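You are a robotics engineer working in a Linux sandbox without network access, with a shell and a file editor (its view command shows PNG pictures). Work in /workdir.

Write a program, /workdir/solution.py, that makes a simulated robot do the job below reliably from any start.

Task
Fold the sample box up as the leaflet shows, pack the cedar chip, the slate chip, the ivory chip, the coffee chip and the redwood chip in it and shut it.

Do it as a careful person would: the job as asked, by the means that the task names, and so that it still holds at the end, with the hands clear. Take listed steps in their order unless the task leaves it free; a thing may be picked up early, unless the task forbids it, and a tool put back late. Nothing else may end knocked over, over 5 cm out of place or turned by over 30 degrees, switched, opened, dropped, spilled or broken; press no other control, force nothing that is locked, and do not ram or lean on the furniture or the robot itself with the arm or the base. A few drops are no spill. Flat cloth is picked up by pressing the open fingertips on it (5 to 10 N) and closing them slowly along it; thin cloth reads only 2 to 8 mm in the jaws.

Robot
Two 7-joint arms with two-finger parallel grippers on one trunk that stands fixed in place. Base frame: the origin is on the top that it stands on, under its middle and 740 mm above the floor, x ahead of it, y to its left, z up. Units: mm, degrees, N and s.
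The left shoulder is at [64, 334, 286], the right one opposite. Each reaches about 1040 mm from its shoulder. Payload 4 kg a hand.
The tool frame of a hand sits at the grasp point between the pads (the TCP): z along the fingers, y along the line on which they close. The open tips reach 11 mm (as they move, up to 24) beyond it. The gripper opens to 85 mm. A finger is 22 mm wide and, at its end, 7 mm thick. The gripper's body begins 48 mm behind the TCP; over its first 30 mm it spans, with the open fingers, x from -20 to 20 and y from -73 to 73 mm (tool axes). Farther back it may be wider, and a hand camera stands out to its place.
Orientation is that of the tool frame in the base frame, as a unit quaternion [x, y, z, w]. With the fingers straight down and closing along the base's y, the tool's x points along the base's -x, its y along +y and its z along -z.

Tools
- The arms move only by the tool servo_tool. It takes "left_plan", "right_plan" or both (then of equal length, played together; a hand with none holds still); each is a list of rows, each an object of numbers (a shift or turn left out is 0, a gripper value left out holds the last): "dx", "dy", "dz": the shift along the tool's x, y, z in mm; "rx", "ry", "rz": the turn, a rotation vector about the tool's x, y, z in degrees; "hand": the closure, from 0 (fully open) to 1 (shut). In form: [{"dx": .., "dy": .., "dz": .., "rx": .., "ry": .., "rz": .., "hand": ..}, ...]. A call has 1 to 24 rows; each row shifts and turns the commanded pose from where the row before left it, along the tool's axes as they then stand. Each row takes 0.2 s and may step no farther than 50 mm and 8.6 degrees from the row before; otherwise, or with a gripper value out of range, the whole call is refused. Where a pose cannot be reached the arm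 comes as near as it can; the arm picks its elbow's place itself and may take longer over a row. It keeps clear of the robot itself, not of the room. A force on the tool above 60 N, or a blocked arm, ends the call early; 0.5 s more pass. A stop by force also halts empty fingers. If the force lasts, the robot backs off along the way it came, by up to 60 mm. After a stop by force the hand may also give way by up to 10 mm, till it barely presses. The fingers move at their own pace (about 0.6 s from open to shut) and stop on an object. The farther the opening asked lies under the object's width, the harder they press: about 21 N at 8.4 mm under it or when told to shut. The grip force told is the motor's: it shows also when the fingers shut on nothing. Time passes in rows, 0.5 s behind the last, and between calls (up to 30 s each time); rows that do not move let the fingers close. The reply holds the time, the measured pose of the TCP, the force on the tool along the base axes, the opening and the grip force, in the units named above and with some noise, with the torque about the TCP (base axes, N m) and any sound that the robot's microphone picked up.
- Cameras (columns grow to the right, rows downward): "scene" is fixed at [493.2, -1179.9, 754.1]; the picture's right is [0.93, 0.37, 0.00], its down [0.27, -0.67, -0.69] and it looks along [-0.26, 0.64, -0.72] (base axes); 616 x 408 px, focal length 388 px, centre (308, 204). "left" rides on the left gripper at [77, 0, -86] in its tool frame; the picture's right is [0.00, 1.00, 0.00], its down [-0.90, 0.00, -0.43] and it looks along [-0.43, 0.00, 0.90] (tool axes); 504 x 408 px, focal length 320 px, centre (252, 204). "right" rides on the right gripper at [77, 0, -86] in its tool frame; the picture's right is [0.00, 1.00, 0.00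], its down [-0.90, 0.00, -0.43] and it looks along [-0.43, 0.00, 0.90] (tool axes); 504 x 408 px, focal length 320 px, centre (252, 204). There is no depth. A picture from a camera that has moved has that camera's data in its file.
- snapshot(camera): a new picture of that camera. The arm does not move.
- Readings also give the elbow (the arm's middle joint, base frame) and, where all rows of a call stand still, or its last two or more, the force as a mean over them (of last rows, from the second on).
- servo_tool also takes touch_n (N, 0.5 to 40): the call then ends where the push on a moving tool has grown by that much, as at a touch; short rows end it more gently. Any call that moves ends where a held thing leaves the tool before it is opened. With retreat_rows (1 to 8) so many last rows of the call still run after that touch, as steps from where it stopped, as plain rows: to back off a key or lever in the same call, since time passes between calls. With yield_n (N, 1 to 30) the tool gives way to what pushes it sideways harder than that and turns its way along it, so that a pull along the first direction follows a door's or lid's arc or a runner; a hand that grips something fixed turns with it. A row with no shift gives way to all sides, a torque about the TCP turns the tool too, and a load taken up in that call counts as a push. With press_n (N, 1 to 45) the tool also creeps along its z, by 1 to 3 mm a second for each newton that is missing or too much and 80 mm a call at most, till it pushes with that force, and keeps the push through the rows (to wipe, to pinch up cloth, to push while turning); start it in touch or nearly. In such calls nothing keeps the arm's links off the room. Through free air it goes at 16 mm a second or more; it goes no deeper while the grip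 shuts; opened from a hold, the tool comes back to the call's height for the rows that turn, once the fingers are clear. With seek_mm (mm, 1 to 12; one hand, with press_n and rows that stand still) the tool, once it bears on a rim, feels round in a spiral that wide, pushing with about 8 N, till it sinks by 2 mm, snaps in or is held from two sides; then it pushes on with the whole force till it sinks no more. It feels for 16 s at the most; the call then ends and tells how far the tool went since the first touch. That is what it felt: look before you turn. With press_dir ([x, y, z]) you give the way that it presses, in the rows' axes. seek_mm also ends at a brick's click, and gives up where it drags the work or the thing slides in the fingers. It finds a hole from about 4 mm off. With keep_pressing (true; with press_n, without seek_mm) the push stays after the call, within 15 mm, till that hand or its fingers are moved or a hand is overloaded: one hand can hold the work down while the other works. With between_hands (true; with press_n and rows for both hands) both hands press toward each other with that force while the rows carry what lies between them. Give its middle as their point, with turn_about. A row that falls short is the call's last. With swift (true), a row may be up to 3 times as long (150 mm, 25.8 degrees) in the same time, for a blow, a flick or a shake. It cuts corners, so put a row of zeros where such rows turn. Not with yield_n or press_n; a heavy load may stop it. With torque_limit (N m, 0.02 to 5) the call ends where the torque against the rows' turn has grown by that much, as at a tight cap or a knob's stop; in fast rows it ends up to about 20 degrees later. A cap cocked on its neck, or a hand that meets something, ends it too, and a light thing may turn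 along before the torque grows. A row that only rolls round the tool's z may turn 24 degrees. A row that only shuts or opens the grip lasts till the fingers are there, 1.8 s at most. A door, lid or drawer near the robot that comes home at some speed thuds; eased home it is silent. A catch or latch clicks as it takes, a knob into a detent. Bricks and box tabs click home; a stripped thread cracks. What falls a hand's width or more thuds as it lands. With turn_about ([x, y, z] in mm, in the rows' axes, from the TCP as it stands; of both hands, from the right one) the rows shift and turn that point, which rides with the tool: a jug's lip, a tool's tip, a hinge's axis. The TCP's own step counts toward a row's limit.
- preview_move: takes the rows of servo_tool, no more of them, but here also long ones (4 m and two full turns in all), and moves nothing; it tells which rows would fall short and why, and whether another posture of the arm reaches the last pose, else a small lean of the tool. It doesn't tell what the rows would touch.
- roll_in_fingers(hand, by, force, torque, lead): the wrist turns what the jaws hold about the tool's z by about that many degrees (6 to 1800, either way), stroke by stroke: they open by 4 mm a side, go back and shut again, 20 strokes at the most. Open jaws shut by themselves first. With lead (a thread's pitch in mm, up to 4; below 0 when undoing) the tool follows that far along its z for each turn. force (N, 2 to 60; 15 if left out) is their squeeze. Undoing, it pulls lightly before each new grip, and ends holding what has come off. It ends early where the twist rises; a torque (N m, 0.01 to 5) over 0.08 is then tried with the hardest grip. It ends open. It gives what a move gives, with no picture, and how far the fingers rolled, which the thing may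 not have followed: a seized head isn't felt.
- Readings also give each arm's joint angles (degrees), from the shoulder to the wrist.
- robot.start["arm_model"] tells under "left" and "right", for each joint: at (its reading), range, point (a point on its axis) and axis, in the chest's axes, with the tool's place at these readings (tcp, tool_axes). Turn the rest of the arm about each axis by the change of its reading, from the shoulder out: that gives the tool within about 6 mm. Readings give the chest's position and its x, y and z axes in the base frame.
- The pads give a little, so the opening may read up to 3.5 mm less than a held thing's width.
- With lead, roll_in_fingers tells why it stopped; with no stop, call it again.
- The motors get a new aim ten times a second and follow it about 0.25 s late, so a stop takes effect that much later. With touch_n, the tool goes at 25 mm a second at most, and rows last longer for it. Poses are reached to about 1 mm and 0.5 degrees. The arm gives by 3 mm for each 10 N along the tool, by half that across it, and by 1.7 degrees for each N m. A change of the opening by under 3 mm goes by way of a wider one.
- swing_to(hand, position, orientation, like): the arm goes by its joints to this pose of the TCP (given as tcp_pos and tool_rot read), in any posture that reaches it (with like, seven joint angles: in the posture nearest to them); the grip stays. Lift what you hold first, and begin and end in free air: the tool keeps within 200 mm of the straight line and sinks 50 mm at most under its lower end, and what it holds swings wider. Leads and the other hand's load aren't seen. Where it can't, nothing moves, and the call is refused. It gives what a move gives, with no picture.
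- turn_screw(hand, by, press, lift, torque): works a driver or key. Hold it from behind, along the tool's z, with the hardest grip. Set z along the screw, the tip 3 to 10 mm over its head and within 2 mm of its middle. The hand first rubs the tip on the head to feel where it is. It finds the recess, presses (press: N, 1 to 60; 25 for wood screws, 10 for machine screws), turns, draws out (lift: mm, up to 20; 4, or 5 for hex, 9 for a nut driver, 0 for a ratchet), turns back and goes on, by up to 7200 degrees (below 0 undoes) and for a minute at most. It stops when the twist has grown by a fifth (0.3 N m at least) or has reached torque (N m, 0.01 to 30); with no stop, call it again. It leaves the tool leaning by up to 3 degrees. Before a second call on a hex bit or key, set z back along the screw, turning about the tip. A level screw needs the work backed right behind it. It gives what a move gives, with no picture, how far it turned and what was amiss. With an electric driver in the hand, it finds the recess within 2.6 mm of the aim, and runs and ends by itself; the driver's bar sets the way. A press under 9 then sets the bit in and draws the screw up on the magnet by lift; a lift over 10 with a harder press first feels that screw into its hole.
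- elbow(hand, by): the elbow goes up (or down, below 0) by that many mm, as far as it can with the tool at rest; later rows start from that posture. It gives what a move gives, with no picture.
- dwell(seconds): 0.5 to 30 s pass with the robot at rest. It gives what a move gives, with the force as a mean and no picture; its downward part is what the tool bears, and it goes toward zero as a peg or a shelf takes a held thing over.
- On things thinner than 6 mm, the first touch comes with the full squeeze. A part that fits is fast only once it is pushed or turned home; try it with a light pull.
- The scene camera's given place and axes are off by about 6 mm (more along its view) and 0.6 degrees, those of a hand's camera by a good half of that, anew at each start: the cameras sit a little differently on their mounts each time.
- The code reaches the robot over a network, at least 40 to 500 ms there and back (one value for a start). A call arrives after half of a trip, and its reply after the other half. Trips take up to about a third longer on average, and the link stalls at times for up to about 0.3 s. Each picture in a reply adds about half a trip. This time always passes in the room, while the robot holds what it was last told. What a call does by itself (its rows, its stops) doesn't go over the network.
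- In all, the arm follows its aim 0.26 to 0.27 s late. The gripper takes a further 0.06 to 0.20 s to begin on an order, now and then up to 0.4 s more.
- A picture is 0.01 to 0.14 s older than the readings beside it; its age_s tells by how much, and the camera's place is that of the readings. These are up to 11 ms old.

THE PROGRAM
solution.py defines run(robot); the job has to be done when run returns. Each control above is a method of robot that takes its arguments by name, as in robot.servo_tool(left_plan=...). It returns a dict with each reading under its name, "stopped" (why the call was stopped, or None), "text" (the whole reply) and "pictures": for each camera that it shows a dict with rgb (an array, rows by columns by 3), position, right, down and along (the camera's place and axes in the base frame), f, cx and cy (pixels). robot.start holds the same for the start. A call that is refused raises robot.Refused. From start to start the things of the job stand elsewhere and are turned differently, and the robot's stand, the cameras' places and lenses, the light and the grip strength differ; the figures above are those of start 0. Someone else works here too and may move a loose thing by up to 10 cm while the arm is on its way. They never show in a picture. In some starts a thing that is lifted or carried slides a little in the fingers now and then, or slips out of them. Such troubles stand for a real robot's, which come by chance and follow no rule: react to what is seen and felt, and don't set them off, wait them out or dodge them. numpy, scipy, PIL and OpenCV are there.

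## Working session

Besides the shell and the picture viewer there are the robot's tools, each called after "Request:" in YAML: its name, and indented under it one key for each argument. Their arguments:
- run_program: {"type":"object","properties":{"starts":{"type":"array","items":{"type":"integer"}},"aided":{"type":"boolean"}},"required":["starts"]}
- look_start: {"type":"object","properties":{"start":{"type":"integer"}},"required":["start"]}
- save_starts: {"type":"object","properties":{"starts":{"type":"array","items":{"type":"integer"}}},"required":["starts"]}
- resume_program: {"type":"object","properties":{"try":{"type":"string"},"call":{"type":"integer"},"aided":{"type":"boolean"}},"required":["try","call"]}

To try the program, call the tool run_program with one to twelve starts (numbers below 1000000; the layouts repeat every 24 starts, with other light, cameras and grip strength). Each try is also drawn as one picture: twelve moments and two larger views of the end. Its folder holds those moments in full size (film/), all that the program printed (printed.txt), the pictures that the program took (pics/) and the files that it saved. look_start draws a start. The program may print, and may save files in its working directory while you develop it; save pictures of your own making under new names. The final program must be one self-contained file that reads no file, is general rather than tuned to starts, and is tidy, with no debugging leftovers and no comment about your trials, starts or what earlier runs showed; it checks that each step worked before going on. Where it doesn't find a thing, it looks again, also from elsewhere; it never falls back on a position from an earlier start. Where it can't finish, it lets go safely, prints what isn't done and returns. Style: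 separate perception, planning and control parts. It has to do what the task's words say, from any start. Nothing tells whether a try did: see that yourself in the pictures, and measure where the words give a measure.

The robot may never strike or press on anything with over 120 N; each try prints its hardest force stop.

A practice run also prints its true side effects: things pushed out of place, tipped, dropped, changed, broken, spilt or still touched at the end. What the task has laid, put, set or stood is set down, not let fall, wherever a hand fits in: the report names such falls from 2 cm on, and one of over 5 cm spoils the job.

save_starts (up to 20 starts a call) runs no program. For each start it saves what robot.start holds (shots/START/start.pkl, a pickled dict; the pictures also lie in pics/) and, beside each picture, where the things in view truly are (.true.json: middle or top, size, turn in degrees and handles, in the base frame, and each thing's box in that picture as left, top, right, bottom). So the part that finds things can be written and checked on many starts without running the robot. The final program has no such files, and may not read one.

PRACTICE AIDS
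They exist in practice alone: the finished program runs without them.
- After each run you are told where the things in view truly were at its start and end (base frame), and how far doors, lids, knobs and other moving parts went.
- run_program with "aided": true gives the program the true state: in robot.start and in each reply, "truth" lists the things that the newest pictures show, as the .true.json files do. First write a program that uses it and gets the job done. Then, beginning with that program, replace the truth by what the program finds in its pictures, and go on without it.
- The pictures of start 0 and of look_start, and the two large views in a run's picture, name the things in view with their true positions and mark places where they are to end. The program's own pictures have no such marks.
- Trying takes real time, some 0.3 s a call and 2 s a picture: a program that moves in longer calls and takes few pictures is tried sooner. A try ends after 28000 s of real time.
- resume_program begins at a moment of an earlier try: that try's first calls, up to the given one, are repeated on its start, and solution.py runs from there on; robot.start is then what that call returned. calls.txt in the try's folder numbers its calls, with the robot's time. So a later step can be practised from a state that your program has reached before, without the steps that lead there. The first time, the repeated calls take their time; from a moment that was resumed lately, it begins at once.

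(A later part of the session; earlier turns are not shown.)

```bash
cd /workdir; cat src/e_job.py
```

```text
# ======================================================================================
# The job
# ======================================================================================

CHIP_COUNT, SQUEEZE = 5, 25.0
CLEAR_BOX, CLEAR_CHIP = 0.66, 0.65
LID_DOWN = 38.0  # from this angle on, the lid covers the sides by which the box is slid


class Moved(Trouble):
    """A thing is not where the plan had it."""


class Worker:
    """Keeps track of the box, the chips and the room, and brings the hands and the box where a step needs them."""

    def __init__(self, robot):
        self.planner = Planner(robot.start)
        self.hands = Hands(robot, self.planner)
        self.mounts = {camera: np.zeros(6) for camera in MOUNT_PLAY}
        self.box = self.leaflet = self.table_colours = self.laden = self.lost_at = None
        self.packed, self.doubted = [], []

    # ---- looking ---------------------------------------------------------------------

    def view(self, camera, picture=None):
        picture = picture or self.hands.picture(camera)
        parts = [part for hand, arm in self.planner.arms.items()
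                 for part in (self.hands.body(hand), arm.column())]
        return View(camera, picture, tuple(map(np.concatenate, zip(*parts))), self.mounts)

    def view_of(self, target, way, distance, hands=HANDS):
        """A hand camera's picture of the target, taken about along `way`; None if no hand gets there."""
        choices = [(cost + 0.02 * np.linalg.norm(pose[0] - self.hands.aim[hand][0]), hand, pose) for hand in hands
                   for cost, pose in self.planner.lookouts(hand, target, way, distance, OPEN, self.plates())[:3]]
        for _, hand, pose in sorted(choices, key=lambda choice: choice[0]):
            try:
                self.travel(hand, pose)
                return self.view(hand)
            except Trouble as trouble:
                print("Looking from elsewhere:", trouble)
        return None

    def survey(self):
        """Finds the blank, the room and the chips, and how the cameras sit on their mounts."""
        scenes = [self.view("scene", self.hands.robot.start["pictures"]["scene"])]
        for attempt in range(3):
            table, sure = self.overlook(scenes)
            if not sure:
                for hand in HANDS:
                    self.travel(hand, self.planner.arms[hand].drawn_in(self.hands.aim[hand]))
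                scenes.append(self.view("scene"))
                table, _ = self.overlook(scenes)
            self.planner.room = Room(self.planner.feet, self.leaflet, table)
            views = self.tour()
            if self.calibrated(views, attempt):
                return self.map_table(views, scenes + views[-1:])
            scenes = views[-1:]
        raise Trouble("the flat blank is not found")

    def overlook(self, scenes):
        """Finds the blank and the leaflet in the scene camera's pictures; gives the table and whether all was clear."""
        self.box, share = find_blank(scenes)
        colours = [table_colour(scenes, self.box)] * len(scenes)
        table = find_table(scenes, colours, self.box, self.planner.feet)
        self.leaflet, clearness = find_leaflet(scenes, colours[0], table, self.box.origin)
        return find_table(scenes, colours, self.box, self.planner.feet, self.leaflet), share > 0.8 and clearness > 0.6

    def tour(self):
        """Pictures of the blank by all the cameras, and of the table round it."""
        views = [self.view_of(self.box.point(spot), 0.4 * heading(azimuth) - UP, 430, [hand]) for hand in HANDS
                 for spot, azimuth in (((0, -40, 0), 0), ((0, 170, 0), 120), ((0, 40, 0), 240))]
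        views += [self.view_of(spot, -UP, 470) for spot in self.planner.survey_spots(self.box)]
        return [view for view in views if view] + [self.view("scene")]

    def calibrated(self, views, spare):
        """Fits the blank and the cameras' mounts; False if more than `spare` pictures show it elsewhere."""
        self.box, _ = fit_blank(self.box, views)
        shares = [share for share in (agreement(self.box, [view], least=60) for view in views) if share > 0]
        return len(shares) > spare and sorted(shares)[spare] > 0.5

    def map_table(self, views, scenes):
        planner = self.planner
        self.table_colours = {camera: table_colour([view for view in views if view.camera == camera] or views, self.box)
                              for camera in MOUNT_PLAY}
        self.leaflet, _ = find_leaflet(scenes, self.table_colours["scene"], planner.room.table, self.box.origin)
        table = find_table(views, self.tables_in(views), self.box, planner.feet, self.leaflet)
        planner.room = Room(planner.feet, self.leaflet, table)
        views = views[-1:] + self.seek_chips(views[:-1])
        clutter = find_clutter(views, self.tables_in(views), table, self.plates() + [chip.block for chip in planner.chips])
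        planner.room = Room(planner.feet, self.leaflet, table, clutter)

    def tables_in(self, views):
        return [self.table_colours[view.camera] for view in views]

    def missing(self):
        return CHIP_COUNT - len(self.packed) - len(self.planner.chips)

    def seek_chips(self, views, near=None):
        """Finds the chips that are not accounted for, with more pictures till they all show; gives the pictures."""
        planner, known = self.planner, list(self.planner.chips)

        def outlooks():
            for reach, azimuth in ((0, 0), (60, 180), *((140, azimuth) for azimuth in (45, 225, 135, 315))):
                middle = np.mean([chip.centre for chip in planner.chips] or [self.box.origin], 0) if near is None else near
                yield middle + reach * heading(azimuth), 0.25 * heading(azimuth + 90) - UP, 400
            for spot in (self.box.origin, *planner.survey_spots(self.box)):
                yield spot, -UP, 450

        for outlook in itertools.chain([None], outlooks()):
            views = views + [view for view in [outlook and self.view_of(*outlook)] if view]
            found = chips_on_table(views, self.tables_in(views), planner.room.table, self.leaflet)
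            if near is not None:
                found += chips_on_card(views, self.box)
            others = [chip.centre[:2] for chip in known] + [self.box.point(chip.centre)[:2] for chip in self.packed]
            new = [chip for clearness, chip in found
                   if clearness > CLEAR_CHIP and all(np.linalg.norm(chip.centre[:2] - place) > 38 for place in others)]
            planner.chips = (known + new)[:CHIP_COUNT - len(self.packed)]
            if not self.missing():
                break
        return views

    def locate(self, views, creases=()):
        """Fits the box to the pictures; False if they do not bear the fit out."""
        box, share = track_box(self.box, views, creases)
        if share >= CLEAR_BOX:
            self.box = box
        return share >= CLEAR_BOX

    def glance(self, *hands, creases=()):
        return self.locate([self.view(camera) for camera in ("scene", *hands)], creases)

    def inspect(self, *creases):
        """Takes a good look at the box, and at how far the named creases stand."""
        target, way, views = self.box.point([0, 20, 0]), -UP, []
        if creases:
            target = np.mean([middle for middle, _, _ in self.box.plates(creases)], 0)
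            slant = -0.9 if creases[0] == "lid flap" else 0.0 if "lid" in creases[-1] else 0.4
            way = slant * unit((self.box.origin - target) * [1, 1, 0]) - UP
        for distance, swing in ((340, 0 * UP), (450, 0.4 * heading(0)), (450, 0.4 * heading(120)), (520, 0.4 * heading(240))):
            views += [view for view in [self.view_of(target, way + swing, distance)] if view]
            if self.locate(views + [self.view("scene")], creases):
                return
        raise Trouble("the box is not to be seen")

    def keep_track(self, hand):
        if not self.glance(hand):
            self.inspect()

    def expect(self, angles):
        self.box = self.box.folded(angles)

    # ---- getting there ---------------------------------------------------------------

    def plates(self):
        """The box's panels and the chips in it, as blocks."""
        return self.box.plates() + placed_blocks(self.box, [chip.block for chip in self.packed])

    def travel(self, hand, goal):
        """Takes a hand through free air to a pose, with the other hand out of its way."""
        laden = self.laden == hand
        goal = opened(goal, SQUEEZE) if laden else goal

        def route(body):
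            return self.planner.route(hand, self.hands.aim[hand], goal, self.plates(), body, 50.0 * laden)

        self.hands.settle(hand)
        path = None
        if body_gap(*self.planner.body(hand, [goal]), self.hands.body(other(hand))) > 10:
            with contextlib.suppress(Trouble):
                path = route(self.hands.body(other(hand)))
        if not path:
            self.make_way(other(hand), route(None))
            path = route(self.hands.body(other(hand)))
        self.hands.cruise(hand, path, laden)

    def make_way(self, hand, poses, plates=()):
        """Moves an idle hand off if it is near the other one's poses, or near the plates."""
        planner, spheres = self.planner, self.hands.body(hand)
        poses = poses[::len(poses) // 20 + 1] + poses[-1:]
        if body_gap(*spheres, planner.body(other(hand), poses)) >= 40 and block_gap(*spheres, plates) >= 25:
            return
        self.hands.settle(hand)
        now, busy = self.hands.aim[hand], planner.body(other(hand), poses + [self.hands.aim[other(hand)]])
        for goal in planner.waiting_poses(hand, now, [*self.plates(), *plates], busy)[:12:3]:
            try:
                path = planner.route(hand, now, goal, self.plates(), self.hands.body(other(hand)))
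            except Trouble:
                continue
            return self.hands.cruise(hand, path)
        raise Trouble(f"the {hand} hand cannot get out of the way")

    def stand_by(self, shares, poses=(), plates=()):
        """Brings the hands to where their shares begin, and makes sure that the box is still where it was."""
        planned = self.box

        def line_up():
            if len(shares) == 1:
                self.make_way(other(shares[0].hand), [*shares[0].poses(planned), *poses], plates=plates)
            for share in shares[::-1]:
                self.travel(share.hand, share.poses(planned)[0])
            for share in shares[1:]:
                if np.linalg.norm(self.hands.aim[share.hand][0] - share.poses(planned)[0][0]) > 10:
                    self.travel(share.hand, share.poses(planned)[0])

        line_up()
        seen = self.glance(shares[0].hand)
        if not seen:
            self.inspect()
        if np.linalg.norm(self.box.origin - planned.origin) > 15 or abs(wrap(self.box.yaw - planned.yaw)) > 5:
            raise Moved("the box has moved")
        if not seen:
            line_up()

    def arrange(self, steps, line_up=True):
        """Slides the box till one of the steps can be done, and brings the hands there; gives its key and shares."""
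        for tries_left in reversed(range(9)):
            try:
                self.recover_chips()
                options = {key: self.planner.assign(step, self.box) for key, step in steps.items()}
                key = min(options, key=lambda key: options[key][0])
                cost, shares = options[key]
                fussy = cost > GOOD_ENOUGH and tries_left > 1
                if (fussy or not shares) and self.box.angles["lid"] < LID_DOWN and self.improve(steps.values(), cost):
                    continue
                if not shares:
                    raise Trouble("there is no place on the table for this step")
                if line_up:
                    self.stand_by(shares, plates=placed_blocks(self.box, steps[key].plates))
                return key, shares
            except Moved as moved:
                print("Planning anew:", moved)
        raise Trouble("the box could not be brought into place")

    def improve(self, steps, cost):
        """Slides the box to a place where a step costs clearly less, or sets a chip aside that is in the way of that."""
        cost, legs = best_slide(self.planner, self.box, steps, cost - 5)
        if cost > BEARABLE and self.planner.chips and self.box.angles["lid flap"] < 70:
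            with self.planner.only([]):
                _, free = best_slide(self.planner, self.box, steps, cost - 20)
            if free is not None:
                way = [self.box] + [self.box.moved(*place) for _, places in free for place in places]
                self.clear(np.concatenate([state.card_points() for state in way]))
                return True
        for grip, places in legs or ():
            self.slide(grip, places)
        return legs is not None

    def slide(self, grip, places):
        hand, hands = grip.hand, self.hands
        states = [self.box.moved(*place) for place in places]
        poses = [grip.poses(state)[-1] for state in states]
        self.stand_by([grip], poses, [plate for state in states[::3] for plate in state.plates()])
        over, closing = grip.path(self.box)
        if grip.part.panel:
            self.take_side(hand, over + closing)
            hands.go(hand, poses[1:] + poses[-1:], 22, holding=True)
            self.box = states[-1]
            self.leave_side(grip, grip.part.panel)
        else:
            hands.go(hand, over + closing)
            hands.press(hand, 10, 6)
            hands.go(hand, [shifted(hands.aim[hand], place.origin - states[0].origin) for place in states[1:]], 10)
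            hands.lift(hand, 120)
            self.box = states[-1]
        self.keep_track(hand)

    def take_side(self, hand, poses):
        self.hands.go(hand, poses + poses[-1:] * 2, 18)
        if not 1 < self.hands.width(hand) < 7:
            raise Trouble("the fingers missed the side")

    def leave_side(self, share, side):
        self.expect({side: 89})
        over, closing, *_ = share.path(self.box)
        self.hands.arrive(share.hand, closing[-1:] * 4 + closing[:1] * 3 + over, 22)

    def back_off(self):
        """Lets go of whatever the fingers hold and draws both hands clear."""
        hands = self.hands
        for hand in HANDS:
            try:
                hands.resync(hand)
                if self.laden == hand and hands.holds(hand):
                    hands.go(hand, [lifted(hands.aim[hand], 15 - hands.aim[hand][0][2])], 5, touch_n=3.0)
                    self.lost_at = hands.aim[hand][0] * [1, 1, 0]
                pose = hands.aim[hand]
                if pose[0][2] < 200:
                    pose = opened(pose, min(hands.width(hand) + 16, OPEN) if hands.width(hand) > 1 else 0.0)
                    away = shifted(pose, -45 * pose[1][:, 2])
                    hands.arrive(hand, [pose] * 3 + [away, lifted(away, max(150 - away[0][2], 20))], 15)
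            except (Trouble, hands.robot.Refused) as trouble:
< truncated lines 295-333 >
...       self.planner.chips.append(fit_chip([self.view(hand)], there)[0])

    @contextlib.contextmanager
    def carrying(self, hand, chip, grip, poses):
        """Picks a chip up for a way through the poses, and puts it back if that fails."""
        ways = self.planner.picks(hand, chip, self.plates()) if chip in self.planner.chips else {}
        if grip not in ways:
            raise Moved("the chip cannot be taken that way any more")
        path = chip_path(chip, grip, ways[grip][1])
        self.make_way(other(hand), path + poses)
        self.travel(hand, path[0])
        seen, clearness = fit_chip([self.view(hand)], chip)
        self.planner.chips.remove(chip)
        self.lost_at = chip.centre
        if clearness < CLEAR_CHIP:
            if all(np.linalg.norm(chip.centre - place) > 6 for place in self.doubted):
                self.doubted.append(chip.centre)
                raise Moved("the chip is not to be seen where it was")
            seen = chip
        path = chip_path(seen, grip, ways[grip][1])
        self.pick(hand, path, CHIP[int(grip[2])])
        self.laden = hand
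        try:
            self.hands.go(hand, [opened(pose, SQUEEZE) for pose in path[-2::-1]], 25, holding=True)
            yield
            self.lost_at = None
        except Trouble:
            if self.hands.holds(hand):
                self.put(hand, path)
            else:
                self.laden, self.lost_at = None, self.hands.aim[hand][0] * [1, 1, 0]
            raise

    def pick(self, hand, path, span):
        hands = self.hands
        hands.go(hand, [lifted(path[-1], 35)])
        if hands.go(hand, path[-1:], 10, touch_n=8.0):
            raise Trouble("a finger came down on something beside the chip")
        hands.go(hand, [opened(path[-1], SQUEEZE)] * 5)
        if abs(hands.width(hand) - span + 1.5) > 4:
            raise Trouble("the fingers did not get the chip")

    def put(self, hand, poses):
        """Carries the chip over its place, lowers it till it touches, and lets go."""
        hands, (over, near, down) = self.hands, (opened(pose, SQUEEZE) for pose in poses)
        self.travel(hand, over)
        if not hands.go(hand, [near], 20, holding=True, touch_n=6.0):
            hands.go(hand, [lifted(down, -22)], 4, holding=True, touch_n=3.0)
        if not hands.holds(hand) or hands.aim[hand][0][2] > down[0][2] + 14:
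            hands.arrive(hand, [over], 25)
            raise Trouble("the chip did not get down to its place")
        down = opened(hands.aim[hand], poses[-1][2])
        hands.arrive(hand, [down] * 4 + [lifted(down, 25), poses[0]], 25)
        self.laden = None


class Job(Worker):
    """The leaflet's steps, the packing and the shutting, each checked and repeated if need be."""

    def stages(self):
        return {"finding the things": self.survey, "folding up the sides": self.fold_sides,
                "rolling the front wall": self.fold_front, "folding the back and the lid": self.fold_back,
                "packing the chips": self.pack, "shutting the box": self.shut}

    def fold_sides(self):
        self.crease(SIDES, raising_side, self.raise_side, 72)

    def fold_front(self):
        self.crease(("left front ear", "right front ear"), turning_ear, self.turn_ear, 72)
        self.crease(("front wall",), tilting, self.tilt, 10)
        self.crease(SIDES, squaring, self.square, None)
        self.crease(("inner wall",), lambda shape, _: rolling(shape), self.roll, None)

    def fold_back(self):
        self.crease(("left back ear", "right back ear"), turning_ear, self.turn_ear, 72)
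        self.crease(("back wall",), tilting, self.tilt, 15)
        self.crease((*WINGS, "lid flap"), crimping, self.crimp, 36)
        self.crease(("lid flap",), lambda shape, _: flattening(shape), self.flatten, 86)

    def shut(self):
        self.crease(("lid",), lambda shape, _: creasing_lid(shape), self.crease_lid, 8)
        self.crease(("lid",), lambda shape, _: tucking(shape), self.tuck, LID_DOWN)
        self.crease(("lid",), lambda shape, _: closing_lid(shape), self.close_lid, None)

    def crease(self, panels, plan, action, least):
        """Works on the panels till each is folded by at least so much, or, without `least`, till each was worked on."""
        waiting, failures = list(panels), 0
        while waiting := [panel for panel in waiting if least is None or self.box.angles[panel] < least]:
            steps = {panel: plan(self.box.moved(0, 0, 0), panel) for panel in waiting}
            for part in (part for step in steps.values() for part in step.parts):
                part.costs = part.costs + 5 * failures * self.planner.rng.normal(size=len(part.costs))
            panel = waiting[0]
            try:
                panel, shares = self.arrange(steps)
                action(panel, *shares)
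                if least is not None and self.box.angles[panel] < least:
                    raise Trouble(f"it stands at {self.box.angles[panel]:.0f} degrees")
                waiting.remove(panel)
            except Trouble as trouble:
                failures += 1
                if failures > 3 + 2 * len(panels):
                    raise Trouble(f"the {panel} is not folded: {trouble}")
                print(f"Trying the {panel} again:", trouble)
                self.back_off()
                self.inspect(*limb(panel))

    def hold(self, holder, worker, force):
        over, down = holder.path(self.box)
        self.hands.go(holder.hand, over + down, 20)
        self.hands.press(holder.hand, force, keep_pressing=True)
        self.glance(worker.hand)

    def raise_side(self, side, worker, holder):
        hand, hands = worker.hand, self.hands
        self.hold(holder, worker, 24)
        if self.box.angles[side] < 12:
            over, beside, *_ = worker.path(self.box)
            hands.arrive(hand, over + beside, 20)
            self.lift_edge(hand, side, stylus(self.box, side, *worker.variant, True))
            self.expect({side: 20})
            if not self.glance(hand, holder.hand, creases=[side]) or self.box.angles[side] < 12:
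                raise Trouble("the finger slipped off the edge")
        over, _, folding, away = worker.path(self.box)
        hands.arrive(hand, over + folding[:1], 20)
        hands.go(hand, folding, 6)
        hands.dwell(10)
        hands.arrive(hand, away, 15)
        hands.lift(holder.hand)
        self.expect({side: 86} | dict.fromkeys(family(side)[1:], -18))
        self.inspect(*family(side))

    def lift_edge(self, hand, side, pose, push=16.0):
        """Feels for the table, pushes against the card's edge till the pads bite, and lifts it."""
        hands, outward, height = self.hands, self.box.crease(side)[1], -2.0
        for _ in range(4):
            hands.go(hand, [pose(WALL + 5, height)], 4)
            if hands.force(hand)[2] > 4:
                break
            height -= 3
        else:
            raise Trouble("the finger found no table beside the edge")
        depth = 0.4 * push
        for _ in range(7):
            height += np.clip((hands.force(hand)[2] - 6) / 2.6, -2, 2)
            hands.go(hand, [pose(WALL - depth, height)], 4)
            missing = push - hands.force(hand) @ outward + 0.4 * max(hands.force(hand)[2], 0)
            if missing < 1:
                break
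            depth += min(1.2 * missing, 6)
        height = min(height + max(hands.force(hand)[2], 0) / 2.6, 0)
        hands.go(hand, [pose(WALL * cosd(a) - depth - min(a / 8, 2), WALL * sind(a) + height) for a in (0, 15, 30, 45)], 3)
        hands.arrive(hand, [pose(WALL + 10, 24), pose(WALL + 10, 70)], 12)

    def turn_ear(self, ear, worker, holder):
        self.hold(holder, worker, 18)
        over, folding, away = worker.path(self.box)
        self.hands.go(worker.hand, over + folding, 15)
        self.hands.dwell(8)
        self.hands.arrive(worker.hand, away, 20)
        self.hands.lift(holder.hand)
        self.expect({ear: 88})
        self.inspect(ear)

    def tilt(self, wall, worker):
        over, closing, rocking = worker.path(self.box)
        self.take_side(worker.hand, over + closing)
        self.hands.go(worker.hand, rocking, 8, holding=True)
        self.hands.dwell(6)
        self.hands.go(worker.hand, rocking[::-1] + closing[-1:], 8, holding=True)
        self.leave_side(worker, SIDES[int(worker.variant[0] > 0)])
        self.expect({wall: 27})
        self.inspect(wall)

    def square(self, side, worker):
        self.take_side(worker.hand, worker.poses(self.box))
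        self.leave_side(worker, side)

    def roll(self, _, worker, holder):
        hand, hands = worker.hand, self.hands
        self.hold(holder, worker, 24)
        over, raising, rolling_in, rocking, away, onto = worker.path(self.box)
        hands.go(hand, over + raising[:-2], 9)
        rolling_in = raising[-2:] + rolling_in
        for first in range(0, len(rolling_in), 3):
            hands.go(hand, rolling_in[first:first + 3], 10)
            if hands.force(hand)[2] > 25:
                raise Trouble("the inner wall does not go down")
        self.rock_shut(hand, rocking)
        home = self.press_tabs(hand, 22, 28)
        hands.arrive(hand, away, 20)
        if not home:
            hands.go(hand, onto, 15)
            home = self.press_tabs(hand, 15, 22)
            hands.lift(hand)
        hands.lift(holder.hand)
        if not home:
            raise Trouble("the tabs did not click home")
        upright = dict.fromkeys((*SIDES, "left front ear", "right front ear", "front wall"), 90)
        self.expect(upright | {"wall top": 81, "inner wall": 99})
        self.keep_track(hand)

    def rock_shut(self, hand, rocking):
        """Rocks the squeezing fingers, which lets the tabs creep along the base, till the wall is double."""
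        raised = 0.0
        for _ in range(12):
            if self.hands.width(hand) > 11:
                self.hands.go(hand, [lifted(pose, raised) for pose in rocking])
                raised = np.clip(raised + self.hands.force(hand)[2] / 4, -3, 6)
        if not 7.5 < self.hands.width(hand) < 13:
            raise Trouble("the inner wall does not come up to the front wall")

    def press_tabs(self, hand, *forces):
        """Presses harder and harder till both tabs have been heard to click; False if they have not."""
        for force in forces:
            if self.hands.clicks < 2:
                self.hands.press(hand, force, 12)
        return self.hands.clicks >= 2

    def crimp(self, panel, worker):
        over, closing, folding, away = worker.path(self.box)
        self.hands.go(worker.hand, over + closing, 12)
        if not 1 < self.hands.width(worker.hand) < 14:
            raise Trouble("the fingers missed the edge")
        self.hands.go(worker.hand, folding, 15)
        self.hands.dwell(5)
        self.hands.arrive(worker.hand, away, 15)
        self.expect({panel: 55})
        self.inspect(panel)

    def flatten(self, flap, worker, holder):
        self.box = self.box.folded({}, "back wall")
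        try:
            self.hold(holder, worker, 18)
            over, folding, away = worker.path(self.box)
            self.hands.go(worker.hand, over + folding, 8)
            self.hands.dwell(10)
            self.hands.arrive(worker.hand, away, 15)
            self.hands.resync(holder.hand)
            self.hands.arrive(holder.hand, holder.poses(self.box)[::-1], 12)
        finally:
            self.box = self.box.folded({}, "base")
        self.expect({flap: 96})
        self.inspect(flap)

    def pack(self):
        for _ in range(CHIP_COUNT + 10):
            try:
                if self.missing() and not self.planner.chips and self.lost_at is None:
                    self.lost_at = self.box.point([0, -250, 0])
                self.recover_chips()
                if not self.planner.chips:
                    break
                self.pack_one()
            except Trouble as trouble:
                print("Trying a chip again:", trouble)
                self.back_off()
                self.inspect()
        if len(self.packed) < CHIP_COUNT:
            raise Trouble(f"only {len(self.packed)} chips are in the box")

    def pack_one(self):
        shape = self.box.moved(0, 0, 0)
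        picks = {(chip, hand): self.planner.picks(hand, chip, []) for chip in self.planner.chips for hand in HANDS}
        for slot in free_slots(self.packed):
            steps = {key: packing(shape, slot, self.packed, *key, ways) for key, ways in picks.items() if ways}
            if any(len(step.parts[0].costs) for step in steps.values()):
                break
        else:
            return self.clear(self.box.card_points())
        (chip, hand), (share,) = self.arrange(steps, line_up=False)
        with self.carrying(hand, chip, tuple(share.variant[:3]), share.poses(self.box)):
            self.stand_by([share])
            self.put(hand, share.poses(self.box))
        seen, clearness = fit_chip([self.view(hand)], slot_place(self.box, slot), twist=0.0)
        self.count_as_packed(seen if clearness > CLEAR_CHIP else slot_place(self.box, slot))

    def crease_lid(self, lid, worker, stop):
        before, there = stop.path(self.box)
        self.hands.go(stop.hand, before + there, 15)
        over, folding, away = worker.path(self.box)
        self.hands.go(worker.hand, over + folding, 12)
        self.hands.dwell(10)
        self.hands.arrive(worker.hand, away, 15)
        self.hands.arrive(stop.hand, there[:1] + before)
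        self.expect({"back wall": 52, lid: 19})
        self.inspect("back wall", lid)

    def tuck(self, lid, *shares):
        self.glance(*HANDS)
        over, rising, down, away = zip(*(share.path(self.box) for share in shares))
        for stretch, step in ((over, 20), (rising, 15), (down, 10), (away, 12)):
            self.hands.move({share.hand: poses for share, poses in zip(shares, stretch)}, step)
        self.expect({"back wall": 89, lid: 68, "left lid wing": 87, "right lid wing": 87})
        self.inspect("back wall", lid)

    def close_lid(self, lid, worker):
        hand, hands = worker.hand, self.hands
        over, entering, leaving, home, away = worker.path(self.box)
        hands.go(hand, over + entering, 6)
        hands.arrive(hand, leaving, 15)
        hands.go(hand, home[:1], 15)
        if hands.go(hand, home[1:], 5, touch_n=14.0) and hands.aim[hand][0][2] > home[1][0][2] - 4:
            raise Trouble("the flap does not go in")
        hands.dwell(15)
        hands.arrive(hand, [lifted(hands.aim[hand], 15), away[-1]], 15)
        self.expect({"back wall": 90, lid: 90})
        self.inspect(lid)
        if self.box.angles[lid] < 86:
            raise Trouble("the lid does not stay down")


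def run(robot):
    job = Job(robot)
    stages = job.stages()
    try:
        for name in list(stages):
            stages[name]()
            del stages[name]
    except Exception as trouble:
        print(f"Not done: {', '.join(stages)} ({trouble!r}).")
    job.back_off()
```

```bash
cd /workdir; sed -n 178,360p src/c_plan.py; sed -n 575,612p src/c_plan.py; cat /tmp/fake4.txt
```

```text
        azimuth, radius, height, lean, roll = q[:, 0], q[:, 1], q[:, 2], q[:, 3:5], q[:, 5]
        tilt = np.linalg.norm(lean, axis=1)
        swing = Rotation.from_rotvec(np.outer(azimuth, UP), degrees=True)
        z = swing.apply(np.column_stack([unit(lean) * sind(tilt)[:, None], -cosd(tilt)]))
        p = self.foot + swing.apply(np.outer(radius, [1, 0, 0])) + WRIST * z
        p[:, 2] = height
        x = unit(np.cross(swing.apply([0, 1, 0]), z))
        rot = np.stack([x, np.cross(z, x), z], -1)
        extra = roll - self.posture(p, rot)[2][2]
        return p, rot @ Rotation.from_rotvec(np.outer(extra, UP), degrees=True).as_matrix()

    def drawn_in(self, pose):
        """A high pose near the shoulder, which the arm gets to without swinging round."""
        azimuth, radius, *_, roll = self.encode(pose)
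        (p,), (rot,) = self.decode(np.array([[azimuth, min(radius, 380), 420, 0, 0, roll]]))
        return p, rot, pose[2]


class Room:
    """The distance to the things that stand round the work, on a grid.

    Without a leaflet nothing is known, and the arms are kept high; without `clutter` all the table may be taken.
    A wall is assumed behind the leaflet, and other furniture with things on it past the table's ends.
    """

    LOW, HIGH, CELL = np.array([-700, -1300, -20]), np.array([1100, 1300, 900]), 20.0
    UNKNOWN_HEIGHT = 300.0

    def __init__(self, feet, leaflet=None, table=None, clutter=None):
        grid = lattice(self.LOW, self.HIGH, self.CELL)
        ground, z = grid[:, :, :1, :2], grid[..., 2]

        def upright(apart, height):
            return np.where(apart > 0, np.hypot(apart, np.maximum(z - height, 0)), np.maximum(apart, z - height))

        bases = [upright(np.linalg.norm(ground - foot[:2], axis=-1) - np.interp(z, [200, 250], [47, 62]), 335) for foot in feet]
        pole = np.hypot(grid[..., 0] + 0.29 * np.maximum(z - 110, 0), grid[..., 1]) - np.interp(z, [110, 900], [18, 60])
        bracket = np.linalg.norm(np.maximum(abs(grid - [-22, 0, 98]) - [92, 26, 12], 0), axis=-1)
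        gaps = [upright(np.linalg.norm(ground, axis=-1) - 48, 88), pole, bracket]
        if leaflet is None:
            gaps.append(z - self.UNKNOWN_HEIGHT)
        else:
            faces = ConvexHull(leaflet.corners()).equations
            gaps.append((grid @ faces[:, :3].T + faces[:, 3]).max(-1) - 12)
            back = np.argmax(table.normals @ leaflet.axes[:2, 1])
            wall = min(table.reaches[back], (leaflet.corners()[:, :2] @ table.normals[back]).max() + 30)
            beyond = np.roll(ground @ table.normals.T - table.reaches, -back, -1)
            past_end = np.maximum(beyond[..., 1], beyond[..., 3])
            gaps += [wall - grid[..., :2] @ table.normals[back], upright(90 - past_end, 120),
                     upright(np.maximum(-10 - past_end, -beyond[..., 2]), 10)]
            if clutter is None:
                gaps.append(z - CLUTTER_HEIGHT)
            elif len(clutter):
                gaps.append(np.minimum(KDTree(clutter).query(grid, distance_upper_bound=150)[0], 150) - 10)
        self.table, self.field = table, np.min(gaps + bases, axis=0).astype(np.float32)
        self.flat_field = np.min(gaps + [np.maximum(base, 8) for base in bases], axis=0).astype(np.float32)

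    def gap(self, points, card=False):
        """The distance to the nearest thing; `card` that lies flat just passes under the arms' bases."""
        cells = np.moveaxis((points - self.LOW) / self.CELL, -1, 0)
        gaps = ndimage.map_coordinates(self.field, cells, order=1, mode="nearest")
        if card:
            flat = (points[..., 2] < CARD + 1) & (gaps < 8)
            gaps[flat] = ndimage.map_coordinates(self.flat_field, cells[:, flat], order=1, mode="nearest")
        return gaps


class Part:
    """The variants in which one hand can do its part of a step, as key poses in the box's frame.

    `path(box, *variant)` gives the stretches of poses, `cost` rates a variant, `footing` names a point that must
    be over the table, and `avoid` lists (state of the box, panels) that the hand has to keep off.
    With `allowed`, only those variants are kept, and none at all if none keeps off the panels.
    `errand` holds, for each variant, spheres in the room that the hand fills on its way, and that the box must leave free.
    """

    errand = None

    def __init__(self, shape, path, variants, cost, avoid=(), footing=None, keys=9, panel=None, allowed=None):
        variants, self.panel = list(variants), panel
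        paths = [[pose for stretch in path(shape, *variant) for pose in stretch] for variant in variants]
        picks = key_poses(paths[0], keys)
        p, rot, width = stack([stack([poses[k] for k in picks]) for poses in paths])
        self.path, self.plates = path, [plate for state, panels in avoid for plate in state.plates(panels)]
        margin = hand_margin(hand_spheres(p, rot, width), self.plates, True).min(1)
        keep = np.flatnonzero(margin >= min(margin.max(), 0) if allowed is None else allowed & (margin >= -3))
        self.variants, self.poses = np.array(variants, float)[keep], (p[keep], rot[keep], width[keep])
        self.costs = np.array([cost(*variant) for variant in self.variants]) + 0.5 * np.maximum(12 - margin[keep], 0)
        self.footing = level(np.reshape([footing(*variant) if footing else (0, 0) for variant in self.variants], (-1, 2)))


class Step:
    """What one or two hands do to the box, the states it goes through, and where it needs the table.

    `together` rates the two hands' variants as a pair; `then` is a step that has to follow at the same place.
    """

    def __init__(self, parts, states=(), footing=((0, 0),), together=None, hands=HANDS, then=None):
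        self.parts, self.together, self.hands, self.then = parts, together, hands, then
        self.footing = level(np.array(footing, float))
        self.swept = np.concatenate([state.card_points() for state in states]) if states else None
        self.plates = [plate for state in states for plate in state.plates()]


class Share:
    """One hand's chosen variant of a part."""

    def __init__(self, hand, part, index):
        self.hand, self.part, self.index, self.variant = hand, part, index, part.variants[index]

    def path(self, box):
        return self.part.path(box, *self.variant)

    def poses(self, box):
        return [pose for stretch in self.path(box) for pose in stretch]


def placed_blocks(box, blocks):
    return [(box.origin + box.axes @ middle, box.axes @ axes, half) for middle, axes, half in blocks]


class Planner:
    """Picks poses, paths and places for the box that the arms reach without touching anything unasked."""

    def __init__(self, start):
        self.arms = {hand: Arm(start, hand) for hand in HANDS}
        self.feet = [arm.foot for arm in self.arms.values()]
        self.room, self.chips = Room(self.feet), []
        self.rng = np.random.default_rng(0)

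    @contextlib.contextmanager
    def only(self, chips):
        """Plans for a while as if there were no other chips."""
        everything, self.chips = self.chips, list(chips)
        try:
            yield
        finally:
            self.chips = everything

    def body(self, hand, poses):
        centres, radii = self.arms[hand].spheres(*stack(poses))
        return centres.reshape(-1, 3), np.tile(radii, len(poses))

    def arm_margin(self, hand, poses, blocks, body=None):
        """The least of reach and clearances from the room, blocks and a body; below 0 a pose is not usable."""
        arm = self.arms[hand]
        centres, radii = arm.spheres(*poses)
        margins = [arm.slack(*poses[:2]), (self.room.gap(centres) - radii).min(-1) - 10, 2 * block_gap(centres, radii, blocks)]
        return np.min(margins + ([body_gap(centres, radii, body) - 15] if body else []), axis=0)

    def margin(self, hand, poses, plates, body=None, touching=False):
        """As arm_margin, with the chips as blocks and the table and the card's plates besides."""
        centres, radii = self.arms[hand].spheres(*poses)
        return np.min([self.arm_margin(hand, poses, [chip.block for chip in self.chips], body),
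                       hand_margin(centres, plates, touching), block_gap(centres[..., LINKS, :], radii[LINKS], plates) - 10], axis=0)

    # ---- free moves ------------------------------------------------------------------

    def route(self, hand, start, goal, plates, body, load=0.0):
        """Poses along a free path between two poses in free air, for a hand whose load, of some radius, stays over the table."""
        arm, width, scale = self.arms[hand], max(start[2], goal[2]), np.array([7, 1, 1, 5, 5, 4])
        ends = np.array([arm.encode(start), arm.encode(goal)])

        def margin(q):
            p, rot = arm.decode(q)
            margins = [self.margin(hand, (p, rot, width), plates, body), self.room.gap(p) - load, block_gap(p[:, None], load, plates)]
            return np.min(margins + ([self.room.table.depth(p) - load] if load else []), axis=0)

        def line(u, v):
            return np.linspace(u, v, int(np.linalg.norm((v - u) * scale) / 25) + 2)[1:]

        def along(stops):
            return np.concatenate([line(u, v) for u, v in itertools.pairwise(stops)])

        def detours():
            yield ends
            for height in (150, 220, 300, 380):
                yield [ends[0], *np.where(np.arange(6) == 2, np.maximum(ends, height), ends), ends[1]]
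            share, spread = np.clip(self.rng.uniform(-0.5, 1.5, (3000, 1)), 0, 1), self.rng.uniform(0.1, 1, (3000, 1))
            nodes = ends[0] + share * (ends[1] - ends[0]) + self.rng.normal(size=(3000, 6)) * spread * [30, 130, 130, 20, 20, 40]
            nodes[:, 2] = ends[:, 2].min() + abs(nodes[:, 2] - ends[:, 2].min())
            nodes = np.concatenate([ends, nodes[margin(nodes) >= need + 4]])
            lengths, neighbours = KDTree(nodes * scale).query(nodes * scale, min(25, len(nodes)))
                    cost, shares = self.planner.assign(step, self.box.moved(*self.places[place]), bound - self.costs[place])
                    if shares:
                        bound, found = cost + self.costs[place], place
                since += found is not None
            if np.isfinite(bound):
                break
        return bound, found

    def legs(self, place):
        """The grips and, for each, the places (x, y, yaw) through which it takes the box to a place."""
        nodes = [place]
        while nodes[-1] != self.start:
            nodes.append(self.previous[nodes[-1]])
        legs = []
        for layer, run in itertools.groupby(nodes[::-1], lambda node: node // len(self.places)):
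            if layer:
                places = self.places[np.array(list(run)) % len(self.places)]
                places[:, 2] = np.unwrap(places[:, 2], period=360)
                legs.append((self.grips[layer - 1], self.straightened(self.grips[layer - 1], places)))
        return legs

    def straightened(self, grip, places):
        """Closely spaced places along a path with its corners cut where that costs no clearance."""
        def line(u, v):
            return np.linspace(u, v, int(np.linalg.norm((v - u) * [1, 1, 3]) / 20) + 2)

        path, at = [places[:1]], 0
        while at < len(places) - 1:
            for to in range(len(places) - 1, at, -1):
                cut, around = line(places[at], places[to]), places[at:to + 1]
                if to == at + 1 or (self.room(cut).min() >= min(self.room(around).min(), 14) - 2
                                    and self.reach(grip, cut).min() >= min(self.reach(grip, around).min(), 12) - 2):
                    break
            path.append(cut[1:])
            at = to
        return np.concatenate(path)
right side 63 [('l', [0, 10, -1]), ('r', [-40, 0, 300, 50, 1])] t=7
   lr>[131 627  15]
left side 51 [('l', [-40, 15, -1]), ('r', [0, -40, 100, 58, -1])] t=71
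   lr>[131 547  55]
right front ear 24 [('l', [0, 10, 90]), ('r', [-70, -40, 80, 33, 1])] t=77
   lr>[111 527  75]
left front ear 36 [('r', [135, 20, 315]), ('l', [70, 0, 180, 24, 1])] t=85
   lr>[ 71 647  55]
front wall 24 [('l', [1, -10, 1])] t=89
right side 4 [('l', [0, -12, 1])] t=89
left side 7 [('l', [0, -24, 1])] t=89
   lr>[161 617 115]
inner wall 42 [('l', [0, -20, 1, 0]), ('r', [0, 68, 0, 50, 1])] t=121
   lr>[161 537  95]
right back ear 23 [('l', [0, 10, 90]), ('r', [-70, -40, 0, 24, 1])] t=139
   lr>[161 537  -5]
left back ear 27 [('l', [0, 10, 180]), ('r', [0, 0, 120, 42, 1])] t=166
   lr>[201 657  55]
back wall 2 [('l', [1, 10, -1])] t=178
left lid wing 12 [('l', [-30, 1])] t=180
lid flap 15 [('l', [0, 1])] t=181
   lr>[ 41 657 -25]
right lid wing 3 [('l', [0, -1])] t=187
```

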